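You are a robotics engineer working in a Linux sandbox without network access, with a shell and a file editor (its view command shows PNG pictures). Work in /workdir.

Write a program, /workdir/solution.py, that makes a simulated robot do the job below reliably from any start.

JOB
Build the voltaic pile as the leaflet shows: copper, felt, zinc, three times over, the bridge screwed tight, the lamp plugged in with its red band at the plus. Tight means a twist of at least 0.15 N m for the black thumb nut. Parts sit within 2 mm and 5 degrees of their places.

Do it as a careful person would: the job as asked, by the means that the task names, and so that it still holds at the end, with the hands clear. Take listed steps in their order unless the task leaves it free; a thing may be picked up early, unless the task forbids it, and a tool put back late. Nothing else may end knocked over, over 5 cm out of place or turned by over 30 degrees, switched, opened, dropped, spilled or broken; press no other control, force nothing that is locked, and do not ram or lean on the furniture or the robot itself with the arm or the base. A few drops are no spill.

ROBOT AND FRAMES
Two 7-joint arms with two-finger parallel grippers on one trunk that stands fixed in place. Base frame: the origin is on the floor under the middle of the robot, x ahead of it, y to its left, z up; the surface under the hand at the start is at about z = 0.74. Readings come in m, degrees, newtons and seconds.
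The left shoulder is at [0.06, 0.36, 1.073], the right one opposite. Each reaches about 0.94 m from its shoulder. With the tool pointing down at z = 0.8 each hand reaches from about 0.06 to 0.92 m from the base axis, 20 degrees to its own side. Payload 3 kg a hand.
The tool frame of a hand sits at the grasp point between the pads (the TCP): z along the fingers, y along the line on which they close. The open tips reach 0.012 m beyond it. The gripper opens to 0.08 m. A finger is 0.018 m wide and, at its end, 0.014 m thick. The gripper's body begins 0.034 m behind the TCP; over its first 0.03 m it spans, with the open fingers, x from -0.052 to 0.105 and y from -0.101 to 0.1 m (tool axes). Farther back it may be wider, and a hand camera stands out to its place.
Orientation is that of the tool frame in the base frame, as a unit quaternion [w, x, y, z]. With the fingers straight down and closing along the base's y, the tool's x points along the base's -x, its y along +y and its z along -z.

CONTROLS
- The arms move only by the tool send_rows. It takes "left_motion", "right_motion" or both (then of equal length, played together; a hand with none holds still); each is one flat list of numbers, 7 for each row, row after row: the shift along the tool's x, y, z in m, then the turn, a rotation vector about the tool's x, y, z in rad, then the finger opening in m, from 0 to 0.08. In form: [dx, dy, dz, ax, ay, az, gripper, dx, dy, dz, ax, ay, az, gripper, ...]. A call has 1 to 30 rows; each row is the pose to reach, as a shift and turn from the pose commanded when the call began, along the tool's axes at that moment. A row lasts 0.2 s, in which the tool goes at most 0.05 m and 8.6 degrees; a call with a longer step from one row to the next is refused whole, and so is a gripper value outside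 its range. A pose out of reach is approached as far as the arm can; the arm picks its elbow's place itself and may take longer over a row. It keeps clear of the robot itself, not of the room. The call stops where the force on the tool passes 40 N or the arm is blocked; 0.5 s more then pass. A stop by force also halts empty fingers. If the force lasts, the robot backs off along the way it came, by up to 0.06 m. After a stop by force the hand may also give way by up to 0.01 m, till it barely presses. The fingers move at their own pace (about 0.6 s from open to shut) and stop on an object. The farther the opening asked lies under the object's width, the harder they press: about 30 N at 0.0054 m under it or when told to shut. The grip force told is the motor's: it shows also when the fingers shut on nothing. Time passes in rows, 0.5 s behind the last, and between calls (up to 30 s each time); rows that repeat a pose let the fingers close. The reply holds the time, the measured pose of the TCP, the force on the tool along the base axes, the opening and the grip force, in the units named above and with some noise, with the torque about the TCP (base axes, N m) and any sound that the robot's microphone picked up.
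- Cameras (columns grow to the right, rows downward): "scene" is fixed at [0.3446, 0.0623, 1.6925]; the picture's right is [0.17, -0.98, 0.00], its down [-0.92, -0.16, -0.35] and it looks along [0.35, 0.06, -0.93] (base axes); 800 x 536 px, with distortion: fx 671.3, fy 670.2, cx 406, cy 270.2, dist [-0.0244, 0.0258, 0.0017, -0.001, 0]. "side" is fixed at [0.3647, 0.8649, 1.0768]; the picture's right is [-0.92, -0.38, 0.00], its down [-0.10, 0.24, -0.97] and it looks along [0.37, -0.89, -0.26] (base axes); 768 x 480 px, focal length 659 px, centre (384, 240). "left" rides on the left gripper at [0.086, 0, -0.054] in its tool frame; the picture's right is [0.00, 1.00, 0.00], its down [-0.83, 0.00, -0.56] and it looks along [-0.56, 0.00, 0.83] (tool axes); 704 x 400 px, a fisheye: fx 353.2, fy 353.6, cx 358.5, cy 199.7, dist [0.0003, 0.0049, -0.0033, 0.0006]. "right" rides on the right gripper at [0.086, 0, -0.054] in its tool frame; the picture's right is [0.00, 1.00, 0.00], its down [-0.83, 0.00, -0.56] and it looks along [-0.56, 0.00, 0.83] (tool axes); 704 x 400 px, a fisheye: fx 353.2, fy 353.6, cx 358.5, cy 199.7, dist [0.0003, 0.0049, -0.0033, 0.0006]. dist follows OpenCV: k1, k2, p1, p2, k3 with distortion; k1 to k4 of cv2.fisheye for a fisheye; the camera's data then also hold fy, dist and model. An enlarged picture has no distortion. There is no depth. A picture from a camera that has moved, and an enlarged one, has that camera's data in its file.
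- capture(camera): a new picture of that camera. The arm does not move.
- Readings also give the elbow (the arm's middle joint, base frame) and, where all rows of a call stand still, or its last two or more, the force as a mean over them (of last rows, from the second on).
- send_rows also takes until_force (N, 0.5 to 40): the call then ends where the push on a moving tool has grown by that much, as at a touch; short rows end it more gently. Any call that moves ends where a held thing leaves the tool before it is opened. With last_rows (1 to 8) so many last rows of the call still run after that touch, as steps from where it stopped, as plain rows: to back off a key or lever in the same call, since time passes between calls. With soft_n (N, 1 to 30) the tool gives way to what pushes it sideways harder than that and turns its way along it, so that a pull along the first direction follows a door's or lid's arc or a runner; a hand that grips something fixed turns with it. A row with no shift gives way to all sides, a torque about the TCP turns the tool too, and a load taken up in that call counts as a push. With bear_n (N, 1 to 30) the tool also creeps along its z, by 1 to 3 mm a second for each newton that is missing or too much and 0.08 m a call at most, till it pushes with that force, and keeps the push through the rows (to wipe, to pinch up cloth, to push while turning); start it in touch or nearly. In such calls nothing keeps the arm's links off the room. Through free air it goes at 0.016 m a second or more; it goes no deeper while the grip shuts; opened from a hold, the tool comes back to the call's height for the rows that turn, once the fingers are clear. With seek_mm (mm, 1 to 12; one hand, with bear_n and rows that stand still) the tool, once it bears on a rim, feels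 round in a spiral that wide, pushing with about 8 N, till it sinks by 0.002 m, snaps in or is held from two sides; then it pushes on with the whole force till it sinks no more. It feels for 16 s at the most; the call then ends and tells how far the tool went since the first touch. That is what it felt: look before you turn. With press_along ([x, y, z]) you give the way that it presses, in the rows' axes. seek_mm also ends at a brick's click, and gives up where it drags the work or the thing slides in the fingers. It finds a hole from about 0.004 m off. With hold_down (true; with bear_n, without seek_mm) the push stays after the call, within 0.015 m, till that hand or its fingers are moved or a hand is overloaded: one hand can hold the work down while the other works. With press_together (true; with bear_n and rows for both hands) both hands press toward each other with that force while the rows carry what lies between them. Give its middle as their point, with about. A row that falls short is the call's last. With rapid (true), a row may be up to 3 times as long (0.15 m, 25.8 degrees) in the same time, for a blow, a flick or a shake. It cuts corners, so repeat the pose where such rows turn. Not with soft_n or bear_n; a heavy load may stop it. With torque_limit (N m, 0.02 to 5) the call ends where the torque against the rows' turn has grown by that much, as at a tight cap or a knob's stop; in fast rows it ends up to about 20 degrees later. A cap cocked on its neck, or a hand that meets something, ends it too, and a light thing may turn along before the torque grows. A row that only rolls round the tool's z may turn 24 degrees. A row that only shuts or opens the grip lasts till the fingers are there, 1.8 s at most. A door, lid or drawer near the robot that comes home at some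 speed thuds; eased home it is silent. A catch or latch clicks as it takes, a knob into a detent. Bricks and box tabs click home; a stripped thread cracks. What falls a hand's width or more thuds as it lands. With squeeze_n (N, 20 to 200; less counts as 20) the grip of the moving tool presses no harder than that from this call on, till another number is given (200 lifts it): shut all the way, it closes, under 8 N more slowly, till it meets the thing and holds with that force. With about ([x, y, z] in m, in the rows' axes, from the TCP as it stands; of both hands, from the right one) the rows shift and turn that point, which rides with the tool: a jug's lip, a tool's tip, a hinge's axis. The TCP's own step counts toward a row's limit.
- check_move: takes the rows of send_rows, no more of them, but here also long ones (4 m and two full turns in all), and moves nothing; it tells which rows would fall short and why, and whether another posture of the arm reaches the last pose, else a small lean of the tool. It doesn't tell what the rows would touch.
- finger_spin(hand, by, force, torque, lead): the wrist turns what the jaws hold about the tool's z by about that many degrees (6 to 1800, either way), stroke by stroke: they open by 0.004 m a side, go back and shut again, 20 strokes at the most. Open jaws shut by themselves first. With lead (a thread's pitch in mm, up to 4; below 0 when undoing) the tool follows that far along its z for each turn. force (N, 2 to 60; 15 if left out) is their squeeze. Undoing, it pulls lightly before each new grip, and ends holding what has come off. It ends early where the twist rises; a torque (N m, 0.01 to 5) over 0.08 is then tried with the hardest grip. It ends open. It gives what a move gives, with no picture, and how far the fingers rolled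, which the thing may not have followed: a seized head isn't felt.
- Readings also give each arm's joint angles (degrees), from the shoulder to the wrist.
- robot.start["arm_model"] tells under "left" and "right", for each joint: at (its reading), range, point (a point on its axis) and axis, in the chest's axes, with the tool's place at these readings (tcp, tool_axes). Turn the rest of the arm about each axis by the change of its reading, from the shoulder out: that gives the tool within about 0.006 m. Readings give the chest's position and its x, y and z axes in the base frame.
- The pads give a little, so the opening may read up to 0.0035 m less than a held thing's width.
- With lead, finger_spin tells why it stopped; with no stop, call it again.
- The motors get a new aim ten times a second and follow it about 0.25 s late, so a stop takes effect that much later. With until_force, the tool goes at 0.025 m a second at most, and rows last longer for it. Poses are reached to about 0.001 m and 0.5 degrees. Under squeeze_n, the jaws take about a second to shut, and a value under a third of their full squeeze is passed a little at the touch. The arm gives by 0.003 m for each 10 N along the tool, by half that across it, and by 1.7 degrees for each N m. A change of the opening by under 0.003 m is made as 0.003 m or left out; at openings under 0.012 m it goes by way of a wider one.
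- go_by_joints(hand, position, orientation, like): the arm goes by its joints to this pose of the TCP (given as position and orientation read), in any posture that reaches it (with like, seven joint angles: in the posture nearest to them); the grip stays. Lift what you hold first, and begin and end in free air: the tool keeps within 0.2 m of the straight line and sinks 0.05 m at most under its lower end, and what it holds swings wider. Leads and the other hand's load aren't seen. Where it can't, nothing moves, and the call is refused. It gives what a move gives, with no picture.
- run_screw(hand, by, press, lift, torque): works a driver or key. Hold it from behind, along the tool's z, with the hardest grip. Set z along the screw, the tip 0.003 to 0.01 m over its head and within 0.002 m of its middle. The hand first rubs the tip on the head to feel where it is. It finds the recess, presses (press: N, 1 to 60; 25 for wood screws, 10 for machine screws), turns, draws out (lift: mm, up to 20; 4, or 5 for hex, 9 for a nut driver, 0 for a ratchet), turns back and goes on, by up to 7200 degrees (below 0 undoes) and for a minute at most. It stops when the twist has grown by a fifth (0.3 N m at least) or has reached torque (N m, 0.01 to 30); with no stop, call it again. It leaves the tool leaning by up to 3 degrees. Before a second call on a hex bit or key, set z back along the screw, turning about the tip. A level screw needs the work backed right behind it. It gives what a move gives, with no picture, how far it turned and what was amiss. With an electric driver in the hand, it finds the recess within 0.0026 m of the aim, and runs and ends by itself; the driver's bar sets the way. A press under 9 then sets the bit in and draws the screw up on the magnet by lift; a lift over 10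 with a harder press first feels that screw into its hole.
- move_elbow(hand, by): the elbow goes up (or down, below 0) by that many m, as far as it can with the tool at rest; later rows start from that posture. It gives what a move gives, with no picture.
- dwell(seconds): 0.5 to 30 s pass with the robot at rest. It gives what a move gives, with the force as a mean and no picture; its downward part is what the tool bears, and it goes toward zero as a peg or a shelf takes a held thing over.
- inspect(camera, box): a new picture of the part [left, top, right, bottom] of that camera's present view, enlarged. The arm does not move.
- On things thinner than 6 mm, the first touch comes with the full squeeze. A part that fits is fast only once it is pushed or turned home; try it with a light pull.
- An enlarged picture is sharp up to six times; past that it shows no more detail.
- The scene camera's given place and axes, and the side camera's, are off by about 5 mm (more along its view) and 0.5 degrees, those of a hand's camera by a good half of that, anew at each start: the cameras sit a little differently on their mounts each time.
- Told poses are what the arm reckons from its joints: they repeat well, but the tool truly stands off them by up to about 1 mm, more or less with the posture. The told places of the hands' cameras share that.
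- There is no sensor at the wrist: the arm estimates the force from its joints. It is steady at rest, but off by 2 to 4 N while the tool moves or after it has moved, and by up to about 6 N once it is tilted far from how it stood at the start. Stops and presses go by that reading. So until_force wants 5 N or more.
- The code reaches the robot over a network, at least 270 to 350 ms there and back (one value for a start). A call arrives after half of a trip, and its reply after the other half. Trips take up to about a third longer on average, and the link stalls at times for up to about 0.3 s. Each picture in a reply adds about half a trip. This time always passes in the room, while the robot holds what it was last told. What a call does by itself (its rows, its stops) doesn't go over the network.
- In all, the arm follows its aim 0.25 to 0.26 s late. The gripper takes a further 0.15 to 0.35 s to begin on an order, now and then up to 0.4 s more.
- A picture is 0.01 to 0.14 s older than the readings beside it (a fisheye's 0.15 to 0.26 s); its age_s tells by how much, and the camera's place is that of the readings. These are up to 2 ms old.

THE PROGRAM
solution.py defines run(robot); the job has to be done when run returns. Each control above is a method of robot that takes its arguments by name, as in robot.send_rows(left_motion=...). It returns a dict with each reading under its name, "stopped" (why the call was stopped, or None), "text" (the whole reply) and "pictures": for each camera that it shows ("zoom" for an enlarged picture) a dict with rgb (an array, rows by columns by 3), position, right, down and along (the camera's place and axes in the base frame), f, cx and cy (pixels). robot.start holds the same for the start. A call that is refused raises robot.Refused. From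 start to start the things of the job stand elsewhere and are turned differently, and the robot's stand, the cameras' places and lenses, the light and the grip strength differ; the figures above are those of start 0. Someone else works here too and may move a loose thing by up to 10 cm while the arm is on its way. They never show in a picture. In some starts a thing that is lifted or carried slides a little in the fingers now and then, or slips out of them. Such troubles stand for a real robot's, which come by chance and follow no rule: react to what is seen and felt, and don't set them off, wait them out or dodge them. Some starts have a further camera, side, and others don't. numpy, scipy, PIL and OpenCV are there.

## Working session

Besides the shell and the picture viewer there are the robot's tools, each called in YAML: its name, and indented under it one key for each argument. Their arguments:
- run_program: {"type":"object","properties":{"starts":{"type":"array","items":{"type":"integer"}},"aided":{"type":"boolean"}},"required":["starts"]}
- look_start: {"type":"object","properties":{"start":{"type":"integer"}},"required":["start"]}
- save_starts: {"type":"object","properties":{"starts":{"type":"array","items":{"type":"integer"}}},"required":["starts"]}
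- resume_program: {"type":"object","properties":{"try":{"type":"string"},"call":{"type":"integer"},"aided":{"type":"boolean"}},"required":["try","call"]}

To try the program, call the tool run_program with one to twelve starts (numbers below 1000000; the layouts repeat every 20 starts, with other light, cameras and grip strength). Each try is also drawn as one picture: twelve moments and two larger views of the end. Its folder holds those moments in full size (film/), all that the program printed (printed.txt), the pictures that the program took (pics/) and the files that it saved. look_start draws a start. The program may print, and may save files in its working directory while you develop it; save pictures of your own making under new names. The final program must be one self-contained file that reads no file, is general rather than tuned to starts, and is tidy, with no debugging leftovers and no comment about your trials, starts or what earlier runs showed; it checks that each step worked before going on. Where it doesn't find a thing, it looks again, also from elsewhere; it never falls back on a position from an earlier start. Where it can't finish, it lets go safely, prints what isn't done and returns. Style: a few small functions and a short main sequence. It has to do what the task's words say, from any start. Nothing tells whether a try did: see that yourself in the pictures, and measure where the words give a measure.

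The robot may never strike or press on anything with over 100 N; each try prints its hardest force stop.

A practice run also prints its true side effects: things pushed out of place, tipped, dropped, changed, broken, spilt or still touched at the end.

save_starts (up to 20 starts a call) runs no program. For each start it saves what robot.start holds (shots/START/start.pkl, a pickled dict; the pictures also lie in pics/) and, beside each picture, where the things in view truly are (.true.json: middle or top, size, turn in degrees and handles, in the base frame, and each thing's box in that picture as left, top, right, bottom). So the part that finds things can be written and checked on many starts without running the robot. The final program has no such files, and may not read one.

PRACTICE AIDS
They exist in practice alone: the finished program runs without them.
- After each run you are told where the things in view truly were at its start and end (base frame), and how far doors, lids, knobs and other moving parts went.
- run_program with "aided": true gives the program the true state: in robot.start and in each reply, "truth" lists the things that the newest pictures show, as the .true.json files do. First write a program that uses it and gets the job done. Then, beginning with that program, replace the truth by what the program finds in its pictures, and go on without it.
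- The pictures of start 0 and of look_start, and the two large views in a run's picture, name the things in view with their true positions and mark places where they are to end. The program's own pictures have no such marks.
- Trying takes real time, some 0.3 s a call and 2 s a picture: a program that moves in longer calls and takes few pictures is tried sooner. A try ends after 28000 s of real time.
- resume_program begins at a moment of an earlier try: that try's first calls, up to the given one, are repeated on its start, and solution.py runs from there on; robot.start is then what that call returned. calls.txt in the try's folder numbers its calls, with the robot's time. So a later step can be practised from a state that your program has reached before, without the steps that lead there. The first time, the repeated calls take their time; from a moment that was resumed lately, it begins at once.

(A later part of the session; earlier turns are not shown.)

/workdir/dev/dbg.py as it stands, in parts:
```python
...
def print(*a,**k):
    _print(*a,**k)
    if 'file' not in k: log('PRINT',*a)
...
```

run_program:
  starts: [3260,3261,3262,3263,3264,3265,3266,3267,3268,3269]

```text
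start 3260: the program ran to its end; ended at 1240 s after 366 calls; force stops 0; side effects: none; picture: runs/075_start3260/film.png
truly, at the start (base frame, m): pile stand middle [0.664, 0.131, 0.78], turned 117.0 degrees; copper disc middle [0.813, 0.395, 0.759], turned -87.0 degrees; felt disc middle [0.669, 0.388, 0.76], turned -87.0 degrees; zinc disc middle [0.663, -0.072, 0.759], turned -90.0 degrees; copper disc middle [0.672, 0.312, 0.759], turned -87.0 degrees; felt disc middle [0.807, -0.072, 0.76], turned -90.0 degrees; zinc disc middle [0.744, 0.315, 0.759], turned -87.0 degrees; copper disc middle [0.735, -0.072, 0.759], turned -90.0 degrees; felt disc middle [0.816, 0.319, 0.76], turned -87.0 degrees; zinc disc middle [0.741, 0.391, 0.759], turned -87.0 degrees; brass bridge middle [0.785, -0.14, 0.759], turned 0.0 degrees; black thumb nut middle [0.778, -0.191, 0.755], turned 160.0 degrees; black thumb nut middle [0.695, -0.187, 0.755], turned -34.0 degrees; lamp plug middle [0.599, -0.166, 0.75], turned 176.0 degrees; fittings board middle [0.735, -0.125, 0.753], turned -90.0 degrees; orange t-shirt middle [0.689, 0.697, 0.771], its own corners (two of the hem, then the upper outer ends) [[0.721, 0.708, 0.749], [0.695, 0.715, 0.741], [0.631, 0.783, 0.741], [0.716, 0.597, 0.742]], the middle of its top edge [0.645, 0.68, 0.742], 21% lying open
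truly, at the end (base frame, m): pile stand middle [0.664, 0.13, 0.78], turned 117.0 degrees; copper disc middle [0.692, 0.075, 0.795], turned -116.0 degrees; felt disc middle [0.692, 0.075, 0.772], turned -113.0 degrees; zinc disc middle [0.692, 0.075, 0.791], turned -72.0 degrees; copper disc middle [0.692, 0.075, 0.767], turned -100.0 degrees; felt disc middle [0.692, 0.075, 0.8], turned -71.0 degrees; zinc disc middle [0.693, 0.075, 0.777], turned -102.0 degrees; copper disc middle [0.692, 0.075, 0.781], turned -84.0 degrees; felt disc middle [0.692, 0.075, 0.786], turned -112.0 degrees; zinc disc middle [0.692, 0.074, 0.804], turned -106.0 degrees; brass bridge middle [0.676, 0.107, 0.809], turned 116.0 degrees; black thumb nut middle [0.693, 0.075, 0.818], turned -111.0 degrees; black thumb nut middle [0.659, 0.141, 0.818], turned 114.0 degrees; lamp plug middle [0.629, 0.2, 0.771], turned 117.0 degrees
The pile is built.

start 3261: the program ran to its end; ended at 1305 s after 405 calls; force stops 0; side effects: none; picture: runs/075_start3261/film.png
truly, at the start (base frame, m): pile stand middle [0.568, 0.141, 0.78], turned -29.0 degrees; copper disc middle [0.695, 0.385, 0.759], turned -91.0 degrees; felt disc middle [0.551, 0.388, 0.76], turned -91.0 degrees; zinc disc middle [0.562, -0.077, 0.759], turned -89.0 degrees; copper disc middle [0.55, 0.312, 0.759], turned -91.0 degrees; felt disc middle [0.706, -0.074, 0.76], turned -89.0 degrees; zinc disc middle [0.622, 0.31, 0.759], turned -91.0 degrees; copper disc middle [0.634, -0.075, 0.759], turned -89.0 degrees; felt disc middle [0.694, 0.309, 0.76], turned -91.0 degrees; zinc disc middle [0.623, 0.386, 0.759], turned -91.0 degrees; brass bridge middle [0.686, -0.142, 0.759], turned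 1.0 degrees; black thumb nut middle [0.69, -0.185, 0.755], turned 144.0 degrees; black thumb nut middle [0.611, -0.195, 0.755], turned 13.0 degrees; lamp plug middle [0.467, -0.128, 0.75], turned -96.0 degrees; fittings board middle [0.635, -0.128, 0.753], turned -89.0 degrees; disc board middle [0.623, 0.348, 0.75], turned -91.0 degrees
truly, at the end (base frame, m): pile stand middle [0.567, 0.141, 0.78], turned -29.0 degrees; copper disc middle [0.512, 0.171, 0.795], turned -120.0 degrees; felt disc middle [0.513, 0.171, 0.772], turned -128.0 degrees; zinc disc middle [0.512, 0.171, 0.777], turned -74.0 degrees; copper disc middle [0.512, 0.172, 0.781], turned -117.0 degrees; felt disc middle [0.513, 0.171, 0.799], turned -39.0 degrees; zinc disc middle [0.513, 0.171, 0.804], turned -117.0 degrees; copper disc middle [0.513, 0.172, 0.767], turned -65.0 degrees; felt disc middle [0.512, 0.171, 0.786], turned -125.0 degrees; zinc disc middle [0.513, 0.171, 0.791], turned -128.0 degrees; brass bridge middle [0.544, 0.153, 0.809], turned 151.0 degrees; black thumb nut middle [0.577, 0.135, 0.818], turned -77.0 degrees; black thumb nut middle [0.513, 0.171, 0.818], turned 90.0 degrees; lamp plug middle [0.635, 0.103, 0.771], turned -29.0 degrees; disc board middle [0.623, 0.348, 0.75], turned -91.0 degrees; orange t-shirt middle [0.589, 0.697, 0.771], its own corners (two of the hem, then the upper outer ends) [[0.621, 0.708, 0.749], [0.595, 0.715, 0.741], [0.531, 0.783, 0.741], [0.616, 0.597, 0.742]], the middle of its top edge [0.545, 0.68, 0.742], 21% lying open
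The pile is built.

start 3262: the program ran to its end; ended at 1206 s after 370 calls; force stops 0; side effects: none; picture: runs/075_start3262/film.png
truly, at the start (base frame, m): pile stand middle [0.668, -0.012, 0.78], turned -105.0 degrees; copper disc middle [0.767, 0.249, 0.759], turned -93.0 degrees; felt disc middle [0.623, 0.256, 0.76], turned -93.0 degrees; zinc disc middle [0.613, -0.222, 0.759], turned -90.0 degrees; copper disc middle [0.62, 0.18, 0.759], turned -93.0 degrees; felt disc middle [0.757, -0.222, 0.76], turned -90.0 degrees; zinc disc middle [0.692, 0.177, 0.759], turned -93.0 degrees; copper disc middle [0.685, -0.222, 0.759], turned -90.0 degrees; felt disc middle [0.764, 0.173, 0.76], turned -93.0 degrees; zinc disc middle [0.695, 0.252, 0.759], turned -93.0 degrees; brass bridge middle [0.735, -0.29, 0.759], turned 0.0 degrees; black thumb nut middle [0.75, -0.344, 0.755], turned -90.0 degrees; black thumb nut middle [0.688, -0.352, 0.755], turned -152.0 degrees; lamp plug middle [0.535, -0.289, 0.75], turned -23.0 degrees; disc board middle [0.693, 0.214, 0.75], turned -93.0 degrees; fittings board middle [0.685, -0.275, 0.753], turned -90.0 degrees
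truly, at the end (base frame, m): pile stand middle [0.667, -0.012, 0.78], turned -105.0 degrees; copper disc middle [0.684, 0.047, 0.795], turned -128.0 degrees; felt disc middle [0.684, 0.047, 0.772], turned -113.0 degrees; zinc disc middle [0.684, 0.047, 0.804], turned -82.0 degrees; copper disc middle [0.684, 0.047, 0.781], turned -106.0 degrees; felt disc middle [0.684, 0.047, 0.786], turned -78.0 degrees; zinc disc middle [0.684, 0.047, 0.777], turned -111.0 degrees; copper disc middle [0.684, 0.047, 0.767], turned -73.0 degrees; felt disc middle [0.684, 0.047, 0.8], turned -129.0 degrees; zinc disc middle [0.684, 0.048, 0.791], turned -120.0 degrees; brass bridge middle [0.674, 0.012, 0.809], turned 74.0 degrees; black thumb nut middle [0.684, 0.047, 0.818], turned 9.0 degrees; black thumb nut middle [0.664, -0.024, 0.818], turned 3.0 degrees; lamp plug middle [0.646, -0.088, 0.771], turned -105.0 degrees; orange t-shirt middle [0.639, 0.547, 0.771], its own corners (two of the hem, then the upper outer ends) [[0.671, 0.558, 0.749], [0.645, 0.565, 0.741], [0.581, 0.633, 0.741], [0.666, 0.447, 0.742]], the middle of its top edge [0.595, 0.53, 0.742], 21% lying open; fittings board middle [0.685, -0.275, 0.753], turned -90.0 degrees
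Step 8: the part slipped out of the fingers.
The pile is built.

start 3263: the program ran to its end; ended at 1198 s after 368 calls; force stops 0; side effects: none; picture: runs/075_start3263/film.png
truly, at the start (base frame, m): pile stand middle [0.658, 0.083, 0.78], turned 71.0 degrees; copper disc middle [0.752, 0.356, 0.759], turned -92.0 degrees; felt disc middle [0.608, 0.36, 0.76], turned -92.0 degrees; zinc disc middle [0.622, -0.127, 0.759], turned -86.0 degrees; copper disc middle [0.606, 0.284, 0.759], turned -92.0 degrees; felt disc middle [0.765, -0.117, 0.76], turned -86.0 degrees; zinc disc middle [0.678, 0.282, 0.759], turned -92.0 degrees; copper disc middle [0.693, -0.122, 0.759], turned -86.0 degrees; felt disc middle [0.75, 0.28, 0.76], turned -92.0 degrees; zinc disc middle [0.68, 0.358, 0.759], turned -92.0 degrees; brass bridge middle [0.748, -0.186, 0.759], turned 4.0 degrees; black thumb nut middle [0.767, -0.239, 0.755], turned -86.0 degrees; black thumb nut middle [0.649, -0.254, 0.755], turned 70.0 degrees; lamp plug middle [0.532, -0.215, 0.75], turned 119.0 degrees; fittings board middle [0.697, -0.175, 0.753], turned -86.0 degrees; disc board middle [0.679, 0.32, 0.75], turned -92.0 degrees
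truly, at the end (base frame, m): pile stand middle [0.658, 0.082, 0.78], turned 71.0 degrees; copper disc middle [0.637, 0.023, 0.795], turned -118.0 degrees; felt disc middle [0.638, 0.024, 0.786], turned -132.0 degrees; zinc disc middle [0.637, 0.024, 0.777], turned -81.0 degrees; copper disc middle [0.637, 0.024, 0.767], turned -121.0 degrees; felt disc middle [0.637, 0.024, 0.8], turned -58.0 degrees; zinc disc middle [0.637, 0.023, 0.791], turned -115.0 degrees; copper disc middle [0.637, 0.024, 0.781], turned -64.0 degrees; felt disc middle [0.637, 0.024, 0.772], turned -115.0 degrees; zinc disc middle [0.637, 0.024, 0.805], turned -129.0 degrees; brass bridge middle [0.65, 0.059, 0.809], turned 71.0 degrees; black thumb nut middle [0.662, 0.094, 0.818], turned 79.0 degrees; black thumb nut middle [0.637, 0.024, 0.818], turned -159.0 degrees; lamp plug middle [0.684, 0.156, 0.771], turned 71.0 degrees; orange t-shirt middle [0.639, 0.647, 0.771], its own corners (two of the hem, then the upper outer ends) [[0.671, 0.658, 0.749], [0.645, 0.665, 0.741], [0.581, 0.733, 0.741], [0.666, 0.547, 0.742]], the middle of its top edge [0.595, 0.63, 0.742], 21% lying open; disc board middle [0.679, 0.32, 0.75], turned -92.0 degrees
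The pile is built.

start 3264: the program ran to its end; ended at 1314 s after 410 calls; force stops 0; side effects: none; picture: runs/075_start3264/film.png
truly, at the start (base frame, m): pile stand middle [0.633, 0.207, 0.78], turned -3.0 degrees; copper disc middle [0.697, 0.457, 0.759], turned -90.0 degrees; felt disc middle [0.553, 0.456, 0.76], turned -90.0 degrees; zinc disc middle [0.56, -0.025, 0.759], turned -90.0 degrees; copper disc middle [0.554, 0.38, 0.759], turned -90.0 degrees; felt disc middle [0.704, -0.026, 0.76], turned -90.0 degrees; zinc disc middle [0.626, 0.38, 0.759], turned -90.0 degrees; copper disc middle [0.632, -0.025, 0.759], turned -90.0 degrees; felt disc middle [0.698, 0.381, 0.76], turned -90.0 degrees; zinc disc middle [0.625, 0.456, 0.759], turned -90.0 degrees; brass bridge middle [0.681, -0.094, 0.759], turned 0.0 degrees; black thumb nut middle [0.734, -0.143, 0.755], turned 130.0 degrees; black thumb nut middle [0.664, -0.137, 0.755], turned 33.0 degrees; lamp plug middle [0.495, -0.091, 0.75], turned -119.0 degrees; fittings board middle [0.632, -0.078, 0.753], turned -90.0 degrees; disc board middle [0.625, 0.418, 0.75], turned -90.0 degrees
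truly, at the end (base frame, m): pile stand middle [0.632, 0.206, 0.78], turned -3.0 degrees; copper disc middle [0.57, 0.209, 0.767], turned -116.0 degrees; felt disc middle [0.571, 0.209, 0.786], turned -119.0 degrees; zinc disc middle [0.57, 0.209, 0.804], turned -77.0 degrees; copper disc middle [0.57, 0.21, 0.781], turned -113.0 degrees; felt disc middle [0.57, 0.209, 0.799], turned -52.0 degrees; zinc disc middle [0.571, 0.209, 0.777], turned -113.0 degrees; copper disc middle [0.57, 0.21, 0.794], turned -79.0 degrees; felt disc middle [0.57, 0.21, 0.772], turned -116.0 degrees; zinc disc middle [0.571, 0.209, 0.791], turned -122.0 degrees; brass bridge middle [0.607, 0.207, 0.809], turned -3.0 degrees; black thumb nut middle [0.644, 0.205, 0.818], turned 8.0 degrees; black thumb nut middle [0.57, 0.209, 0.818], turned 100.0 degrees; lamp plug middle [0.71, 0.201, 0.771], turned -3.0 degrees; disc board middle [0.625, 0.418, 0.75], turned -90.0 degrees; orange t-shirt middle [0.589, 0.747, 0.771], its own corners (two of the hem, then the upper outer ends) [[0.621, 0.758, 0.749], [0.595, 0.765, 0.741], [0.53, 0.833, 0.741], [0.616, 0.647, 0.742]], the middle of its top edge [0.545, 0.73, 0.742], 21% lying open
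Step 12: the fingers didn't close well on the nut.
The pile is built.

start 3265: the program ran to its end; ended at 1234 s after 378 calls; force stops 0; side effects: none; picture: runs/075_start3265/film.png
truly, at the start (base frame, m): pile stand middle [0.6, -0.015, 0.78], turned -20.0 degrees; copper disc middle [0.757, 0.238, 0.759], turned -90.0 degrees; felt disc middle [0.613, 0.238, 0.76], turned -90.0 degrees; zinc disc middle [0.613, -0.222, 0.759], turned -90.0 degrees; copper disc middle [0.613, 0.162, 0.759], turned -90.0 degrees; felt disc middle [0.757, -0.222, 0.76], turned -90.0 degrees; zinc disc middle [0.685, 0.162, 0.759], turned -90.0 degrees; copper disc middle [0.685, -0.222, 0.759], turned -90.0 degrees; felt disc middle [0.757, 0.162, 0.76], turned -90.0 degrees; zinc disc middle [0.685, 0.238, 0.759], turned -90.0 degrees; brass bridge middle [0.735, -0.29, 0.759], turned 0.0 degrees; black thumb nut middle [0.787, -0.35, 0.755], turned -112.0 degrees; black thumb nut middle [0.591, -0.351, 0.755], turned -30.0 degrees; lamp plug middle [0.535, -0.247, 0.75], turned 141.0 degrees; fittings board middle [0.685, -0.275, 0.753], turned -90.0 degrees; disc board middle [0.685, 0.2, 0.75], turned -90.0 degrees
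truly, at the end (base frame, m): pile stand middle [0.599, -0.015, 0.78], turned -20.0 degrees; copper disc middle [0.541, 0.006, 0.795], turned -128.0 degrees; felt disc middle [0.542, 0.006, 0.772], turned -120.0 degrees; zinc disc middle [0.541, 0.007, 0.804], turned -70.0 degrees; copper disc middle [0.541, 0.006, 0.781], turned -95.0 degrees; felt disc middle [0.541, 0.006, 0.786], turned -41.0 degrees; zinc disc middle [0.541, 0.006, 0.777], turned -110.0 degrees; copper disc middle [0.541, 0.007, 0.767], turned -63.0 degrees; felt disc middle [0.541, 0.006, 0.799], turned -128.0 degrees; zinc disc middle [0.541, 0.006, 0.791], turned -110.0 degrees; brass bridge middle [0.575, -0.007, 0.809], turned 160.0 degrees; black thumb nut middle [0.61, -0.02, 0.818], turned 68.0 degrees; black thumb nut middle [0.541, 0.006, 0.818], turned 89.0 degrees; lamp plug middle [0.673, -0.042, 0.771], turned -20.0 degrees; orange t-shirt middle [0.639, 0.547, 0.771], its own corners (two of the hem, then the upper outer ends) [[0.671, 0.558, 0.749], [0.645, 0.565, 0.741], [0.581, 0.633, 0.741], [0.666, 0.447, 0.742]], the middle of its top edge [0.595, 0.53, 0.742], 21% lying open; fittings board middle [0.685, -0.275, 0.753], turned -90.0 degrees
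Step 11: the fingers didn't close well on the nut.
The pile is built.

start 3266: the program ran to its end; ended at 1220 s after 369 calls; force stops 0; side effects: none; picture: runs/075_start3266/film.png
truly, at the start (base frame, m): pile stand middle [0.62, 0.088, 0.78], turned 59.0 degrees; copper disc middle [0.742, 0.363, 0.759], turned -93.0 degrees; felt disc middle [0.598, 0.37, 0.76], turned -93.0 degrees; zinc disc middle [0.613, -0.122, 0.759], turned -90.0 degrees; copper disc middle [0.595, 0.295, 0.759], turned -93.0 degrees; felt disc middle [0.757, -0.122, 0.76], turned -90.0 degrees; zinc disc middle [0.666, 0.291, 0.759], turned -93.0 degrees; copper disc middle [0.685, -0.122, 0.759], turned -90.0 degrees; felt disc middle [0.738, 0.287, 0.76], turned -93.0 degrees; zinc disc middle [0.67, 0.367, 0.759], turned -93.0 degrees; brass bridge middle [0.735, -0.19, 0.759], turned 0.0 degrees; black thumb nut middle [0.778, -0.251, 0.755], turned 92.0 degrees; black thumb nut middle [0.675, -0.244, 0.755], turned -90.0 degrees; lamp plug middle [0.535, -0.122, 0.75], turned 163.0 degrees; disc board middle [0.668, 0.329, 0.75], turned -93.0 degrees; fittings board middle [0.685, -0.175, 0.753], turned -90.0 degrees
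truly, at the end (base frame, m): pile stand middle [0.62, 0.087, 0.78], turned 59.0 degrees; copper disc middle [0.589, 0.034, 0.767], turned -123.0 degrees; felt disc middle [0.589, 0.034, 0.772], turned -121.0 degrees; zinc disc middle [0.589, 0.034, 0.804], turned -74.0 degrees; copper disc middle [0.588, 0.034, 0.781], turned -110.0 degrees; felt disc middle [0.588, 0.034, 0.799], turned -62.0 degrees; zinc disc middle [0.588, 0.033, 0.791], turned -111.0 degrees; copper disc middle [0.589, 0.033, 0.795], turned -60.0 degrees; felt disc middle [0.588, 0.034, 0.786], turned -125.0 degrees; zinc disc middle [0.588, 0.033, 0.777], turned -118.0 degrees; brass bridge middle [0.607, 0.065, 0.809], turned 59.0 degrees; black thumb nut middle [0.626, 0.097, 0.818], turned -60.0 degrees; black thumb nut middle [0.588, 0.034, 0.818], turned -7.0 degrees; lamp plug middle [0.66, 0.154, 0.771], turned 59.0 degrees; disc board middle [0.668, 0.329, 0.75], turned -93.0 degrees; orange t-shirt middle [0.639, 0.647, 0.771], its own corners (two of the hem, then the upper outer ends) [[0.671, 0.658, 0.749], [0.645, 0.665, 0.741], [0.581, 0.733, 0.741], [0.666, 0.547, 0.742]], the middle of its top edge [0.595, 0.63, 0.742], 21% lying open
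The pile is built.

start 3267: the program ran to its end; ended at 1286 s after 375 calls; force stops 0; side effects: none; picture: runs/075_start3267/film.png
truly, at the start (base frame, m): pile stand middle [0.746, -0.031, 0.78], turned 46.0 degrees; copper disc middle [0.794, 0.27, 0.759], turned -81.0 degrees; felt disc middle [0.652, 0.247, 0.76], turned -81.0 degrees; zinc disc middle [0.675, -0.223, 0.759], turned -94.0 degrees; copper disc middle [0.664, 0.172, 0.759], turned -81.0 degrees; felt disc middle [0.818, -0.233, 0.76], turned -94.0 degrees; zinc disc middle [0.735, 0.184, 0.759], turned -81.0 degrees; copper disc middle [0.746, -0.228, 0.759], turned -94.0 degrees; felt disc middle [0.806, 0.195, 0.76], turned -81.0 degrees; zinc disc middle [0.723, 0.259, 0.759], turned -81.0 degrees; brass bridge middle [0.792, -0.299, 0.759], turned -4.0 degrees; black thumb nut middle [0.778, -0.362, 0.755], turned 174.0 degrees; black thumb nut middle [0.728, -0.349, 0.755], turned -94.0 degrees; lamp plug middle [0.606, -0.344, 0.751], turned 180.0 degrees; disc board middle [0.729, 0.221, 0.75], turned -81.0 degrees; fittings board middle [0.743, -0.281, 0.753], turned -94.0 degrees
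truly, at the end (base frame, m): pile stand middle [0.712, -0.047, 0.78], turned 45.0 degrees; copper disc middle [0.669, -0.091, 0.781], turned -99.0 degrees; felt disc middle [0.669, -0.091, 0.786], turned -108.0 degrees; zinc disc middle [0.669, -0.091, 0.777], turned -77.0 degrees; copper disc middle [0.668, -0.09, 0.767], turned -98.0 degrees; felt disc middle [0.669, -0.091, 0.8], turned -62.0 degrees; zinc disc middle [0.669, -0.091, 0.805], turned -89.0 degrees; copper disc middle [0.669, -0.091, 0.795], turned -68.0 degrees; felt disc middle [0.669, -0.091, 0.772], turned -96.0 degrees; zinc disc middle [0.669, -0.091, 0.791], turned -101.0 degrees; brass bridge middle [0.695, -0.065, 0.809], turned 46.0 degrees; black thumb nut middle [0.669, -0.091, 0.818], turned -54.0 degrees; black thumb nut middle [0.721, -0.038, 0.818], turned 57.0 degrees; lamp plug middle [0.767, 0.009, 0.77], turned 45.0 degrees; orange t-shirt middle [0.689, 0.547, 0.771], its own corners (two of the hem, then the upper outer ends) [[0.721, 0.558, 0.749], [0.695, 0.565, 0.741], [0.631, 0.633, 0.741], [0.716, 0.447, 0.742]], the middle of its top edge [0.645, 0.53, 0.742], 21% lying open
The pile is built.

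start 3268: the program ran to its end; ended at 1371 s after 432 calls; force stops 0; side effects: none; picture: runs/075_start3268/film.png
truly, at the start (base frame, m): pile stand middle [0.643, 0.107, 0.78], turned -16.0 degrees; copper disc middle [0.687, 0.403, 0.759], turned -78.0 degrees; felt disc middle [0.546, 0.373, 0.76], turned -78.0 degrees; zinc disc middle [0.563, -0.072, 0.759], turned -90.0 degrees; copper disc middle [0.562, 0.299, 0.759], turned -78.0 degrees; felt disc middle [0.707, -0.072, 0.76], turned -90.0 degrees; zinc disc middle [0.632, 0.314, 0.759], turned -78.0 degrees; copper disc middle [0.635, -0.072, 0.759], turned -90.0 degrees; felt disc middle [0.703, 0.329, 0.76], turned -78.0 degrees; zinc disc middle [0.617, 0.388, 0.759], turned -78.0 degrees; brass bridge middle [0.685, -0.14, 0.759], turned 0.0 degrees; black thumb nut middle [0.683, -0.19, 0.755], turned -122.0 degrees; black thumb nut middle [0.625, -0.194, 0.755], turned -90.0 degrees; lamp plug middle [0.496, -0.091, 0.75], turned -159.0 degrees; fittings board middle [0.635, -0.125, 0.753], turned -90.0 degrees; disc board middle [0.625, 0.351, 0.75], turned -78.0 degrees
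truly, at the end (base frame, m): pile stand middle [0.643, 0.107, 0.78], turned -16.0 degrees; copper disc middle [0.584, 0.124, 0.781], turned -111.0 degrees; felt disc middle [0.583, 0.124, 0.786], turned -107.0 degrees; zinc disc middle [0.583, 0.124, 0.804], turned -60.0 degrees; copper disc middle [0.584, 0.124, 0.795], turned -98.0 degrees; felt disc middle [0.583, 0.124, 0.799], turned -45.0 degrees; zinc disc middle [0.583, 0.124, 0.791], turned -107.0 degrees; copper disc middle [0.583, 0.124, 0.767], turned -76.0 degrees; felt disc middle [0.584, 0.124, 0.772], turned -103.0 degrees; zinc disc middle [0.584, 0.124, 0.777], turned -111.0 degrees; brass bridge middle [0.619, 0.114, 0.809], turned 164.0 degrees; black thumb nut middle [0.654, 0.103, 0.818], turned 32.0 degrees; black thumb nut middle [0.583, 0.124, 0.818], turned -11.0 degrees; lamp plug middle [0.718, 0.085, 0.771], turned -16.0 degrees; disc board middle [0.625, 0.351, 0.75], turned -78.0 degrees; orange t-shirt middle [0.589, 0.697, 0.771], its own corners (two of the hem, then the upper outer ends) [[0.621, 0.708, 0.749], [0.595, 0.715, 0.741], [0.531, 0.783, 0.741], [0.616, 0.597, 0.742]], the middle of its top edge [0.545, 0.68, 0.742], 21% lying open
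Step 13: the fingers didn't close well on the plug.
Step 13: the hand met something on its way to the plug.
Step 13: the hand met something on its way to the plug.
The pile is built.

start 3269: the program ran to its end; ended at 1359 s after 443 calls; force stops 0; side effects: none; picture: runs/075_start3269/film.png
truly, at the start (base frame, m): pile stand middle [0.738, 0.151, 0.78], turned 144.0 degrees; copper disc middle [0.808, 0.463, 0.759], turned -87.0 degrees; felt disc middle [0.664, 0.455, 0.76], turned -87.0 degrees; zinc disc middle [0.663, -0.022, 0.759], turned -90.0 degrees; copper disc middle [0.668, 0.379, 0.759], turned -87.0 degrees; felt disc middle [0.807, -0.022, 0.76], turned -90.0 degrees; zinc disc middle [0.74, 0.383, 0.759], turned -87.0 degrees; copper disc middle [0.735, -0.022, 0.759], turned -90.0 degrees; felt disc middle [0.811, 0.387, 0.76], turned -87.0 degrees; zinc disc middle [0.736, 0.459, 0.759], turned -87.0 degrees; brass bridge middle [0.785, -0.09, 0.759], turned 0.0 degrees; black thumb nut middle [0.807, -0.129, 0.755], turned 16.0 degrees; black thumb nut middle [0.707, -0.111, 0.755], turned 12.0 degrees; lamp plug middle [0.581, -0.066, 0.75], turned -168.0 degrees; disc board middle [0.738, 0.421, 0.75], turned -87.0 degrees
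truly, at the end (base frame, m): pile stand middle [0.737, 0.15, 0.78], turned 144.0 degrees; copper disc middle [0.787, 0.113, 0.781], turned -123.0 degrees; felt disc middle [0.787, 0.114, 0.772], turned -121.0 degrees; zinc disc middle [0.787, 0.114, 0.777], turned -83.0 degrees; copper disc middle [0.787, 0.114, 0.767], turned -104.0 degrees; felt disc middle [0.787, 0.114, 0.8], turned -122.0 degrees; zinc disc middle [0.787, 0.114, 0.791], turned -118.0 degrees; copper disc middle [0.787, 0.114, 0.795], turned -85.0 degrees; felt disc middle [0.787, 0.113, 0.786], turned -108.0 degrees; zinc disc middle [0.787, 0.114, 0.805], turned -24.0 degrees; brass bridge middle [0.757, 0.136, 0.809], turned -36.0 degrees; black thumb nut middle [0.728, 0.157, 0.818], turned -155.0 degrees; black thumb nut middle [0.787, 0.114, 0.818], turned 54.0 degrees; lamp plug middle [0.675, 0.197, 0.771], turned 144.0 degrees; disc board middle [0.738, 0.421, 0.75], turned -87.0 degrees
Step 9: the part slipped out of the fingers.
The pile is built.
```

```bash
cd /workdir && md5sum solution.py dev/cand_1135.py && python3 -c "import ast;ast.parse(open('solution.py').read());print('parses')" && wc -l solution.py && grep -nE "truth|open\(|pickle|np\.load|imread" solution.py | head
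```

```text
4841536977f696116e8c39a68d839851  solution.py
4841536977f696116e8c39a68d839851  dev/cand_1135.py
parses
1454 solution.py
```

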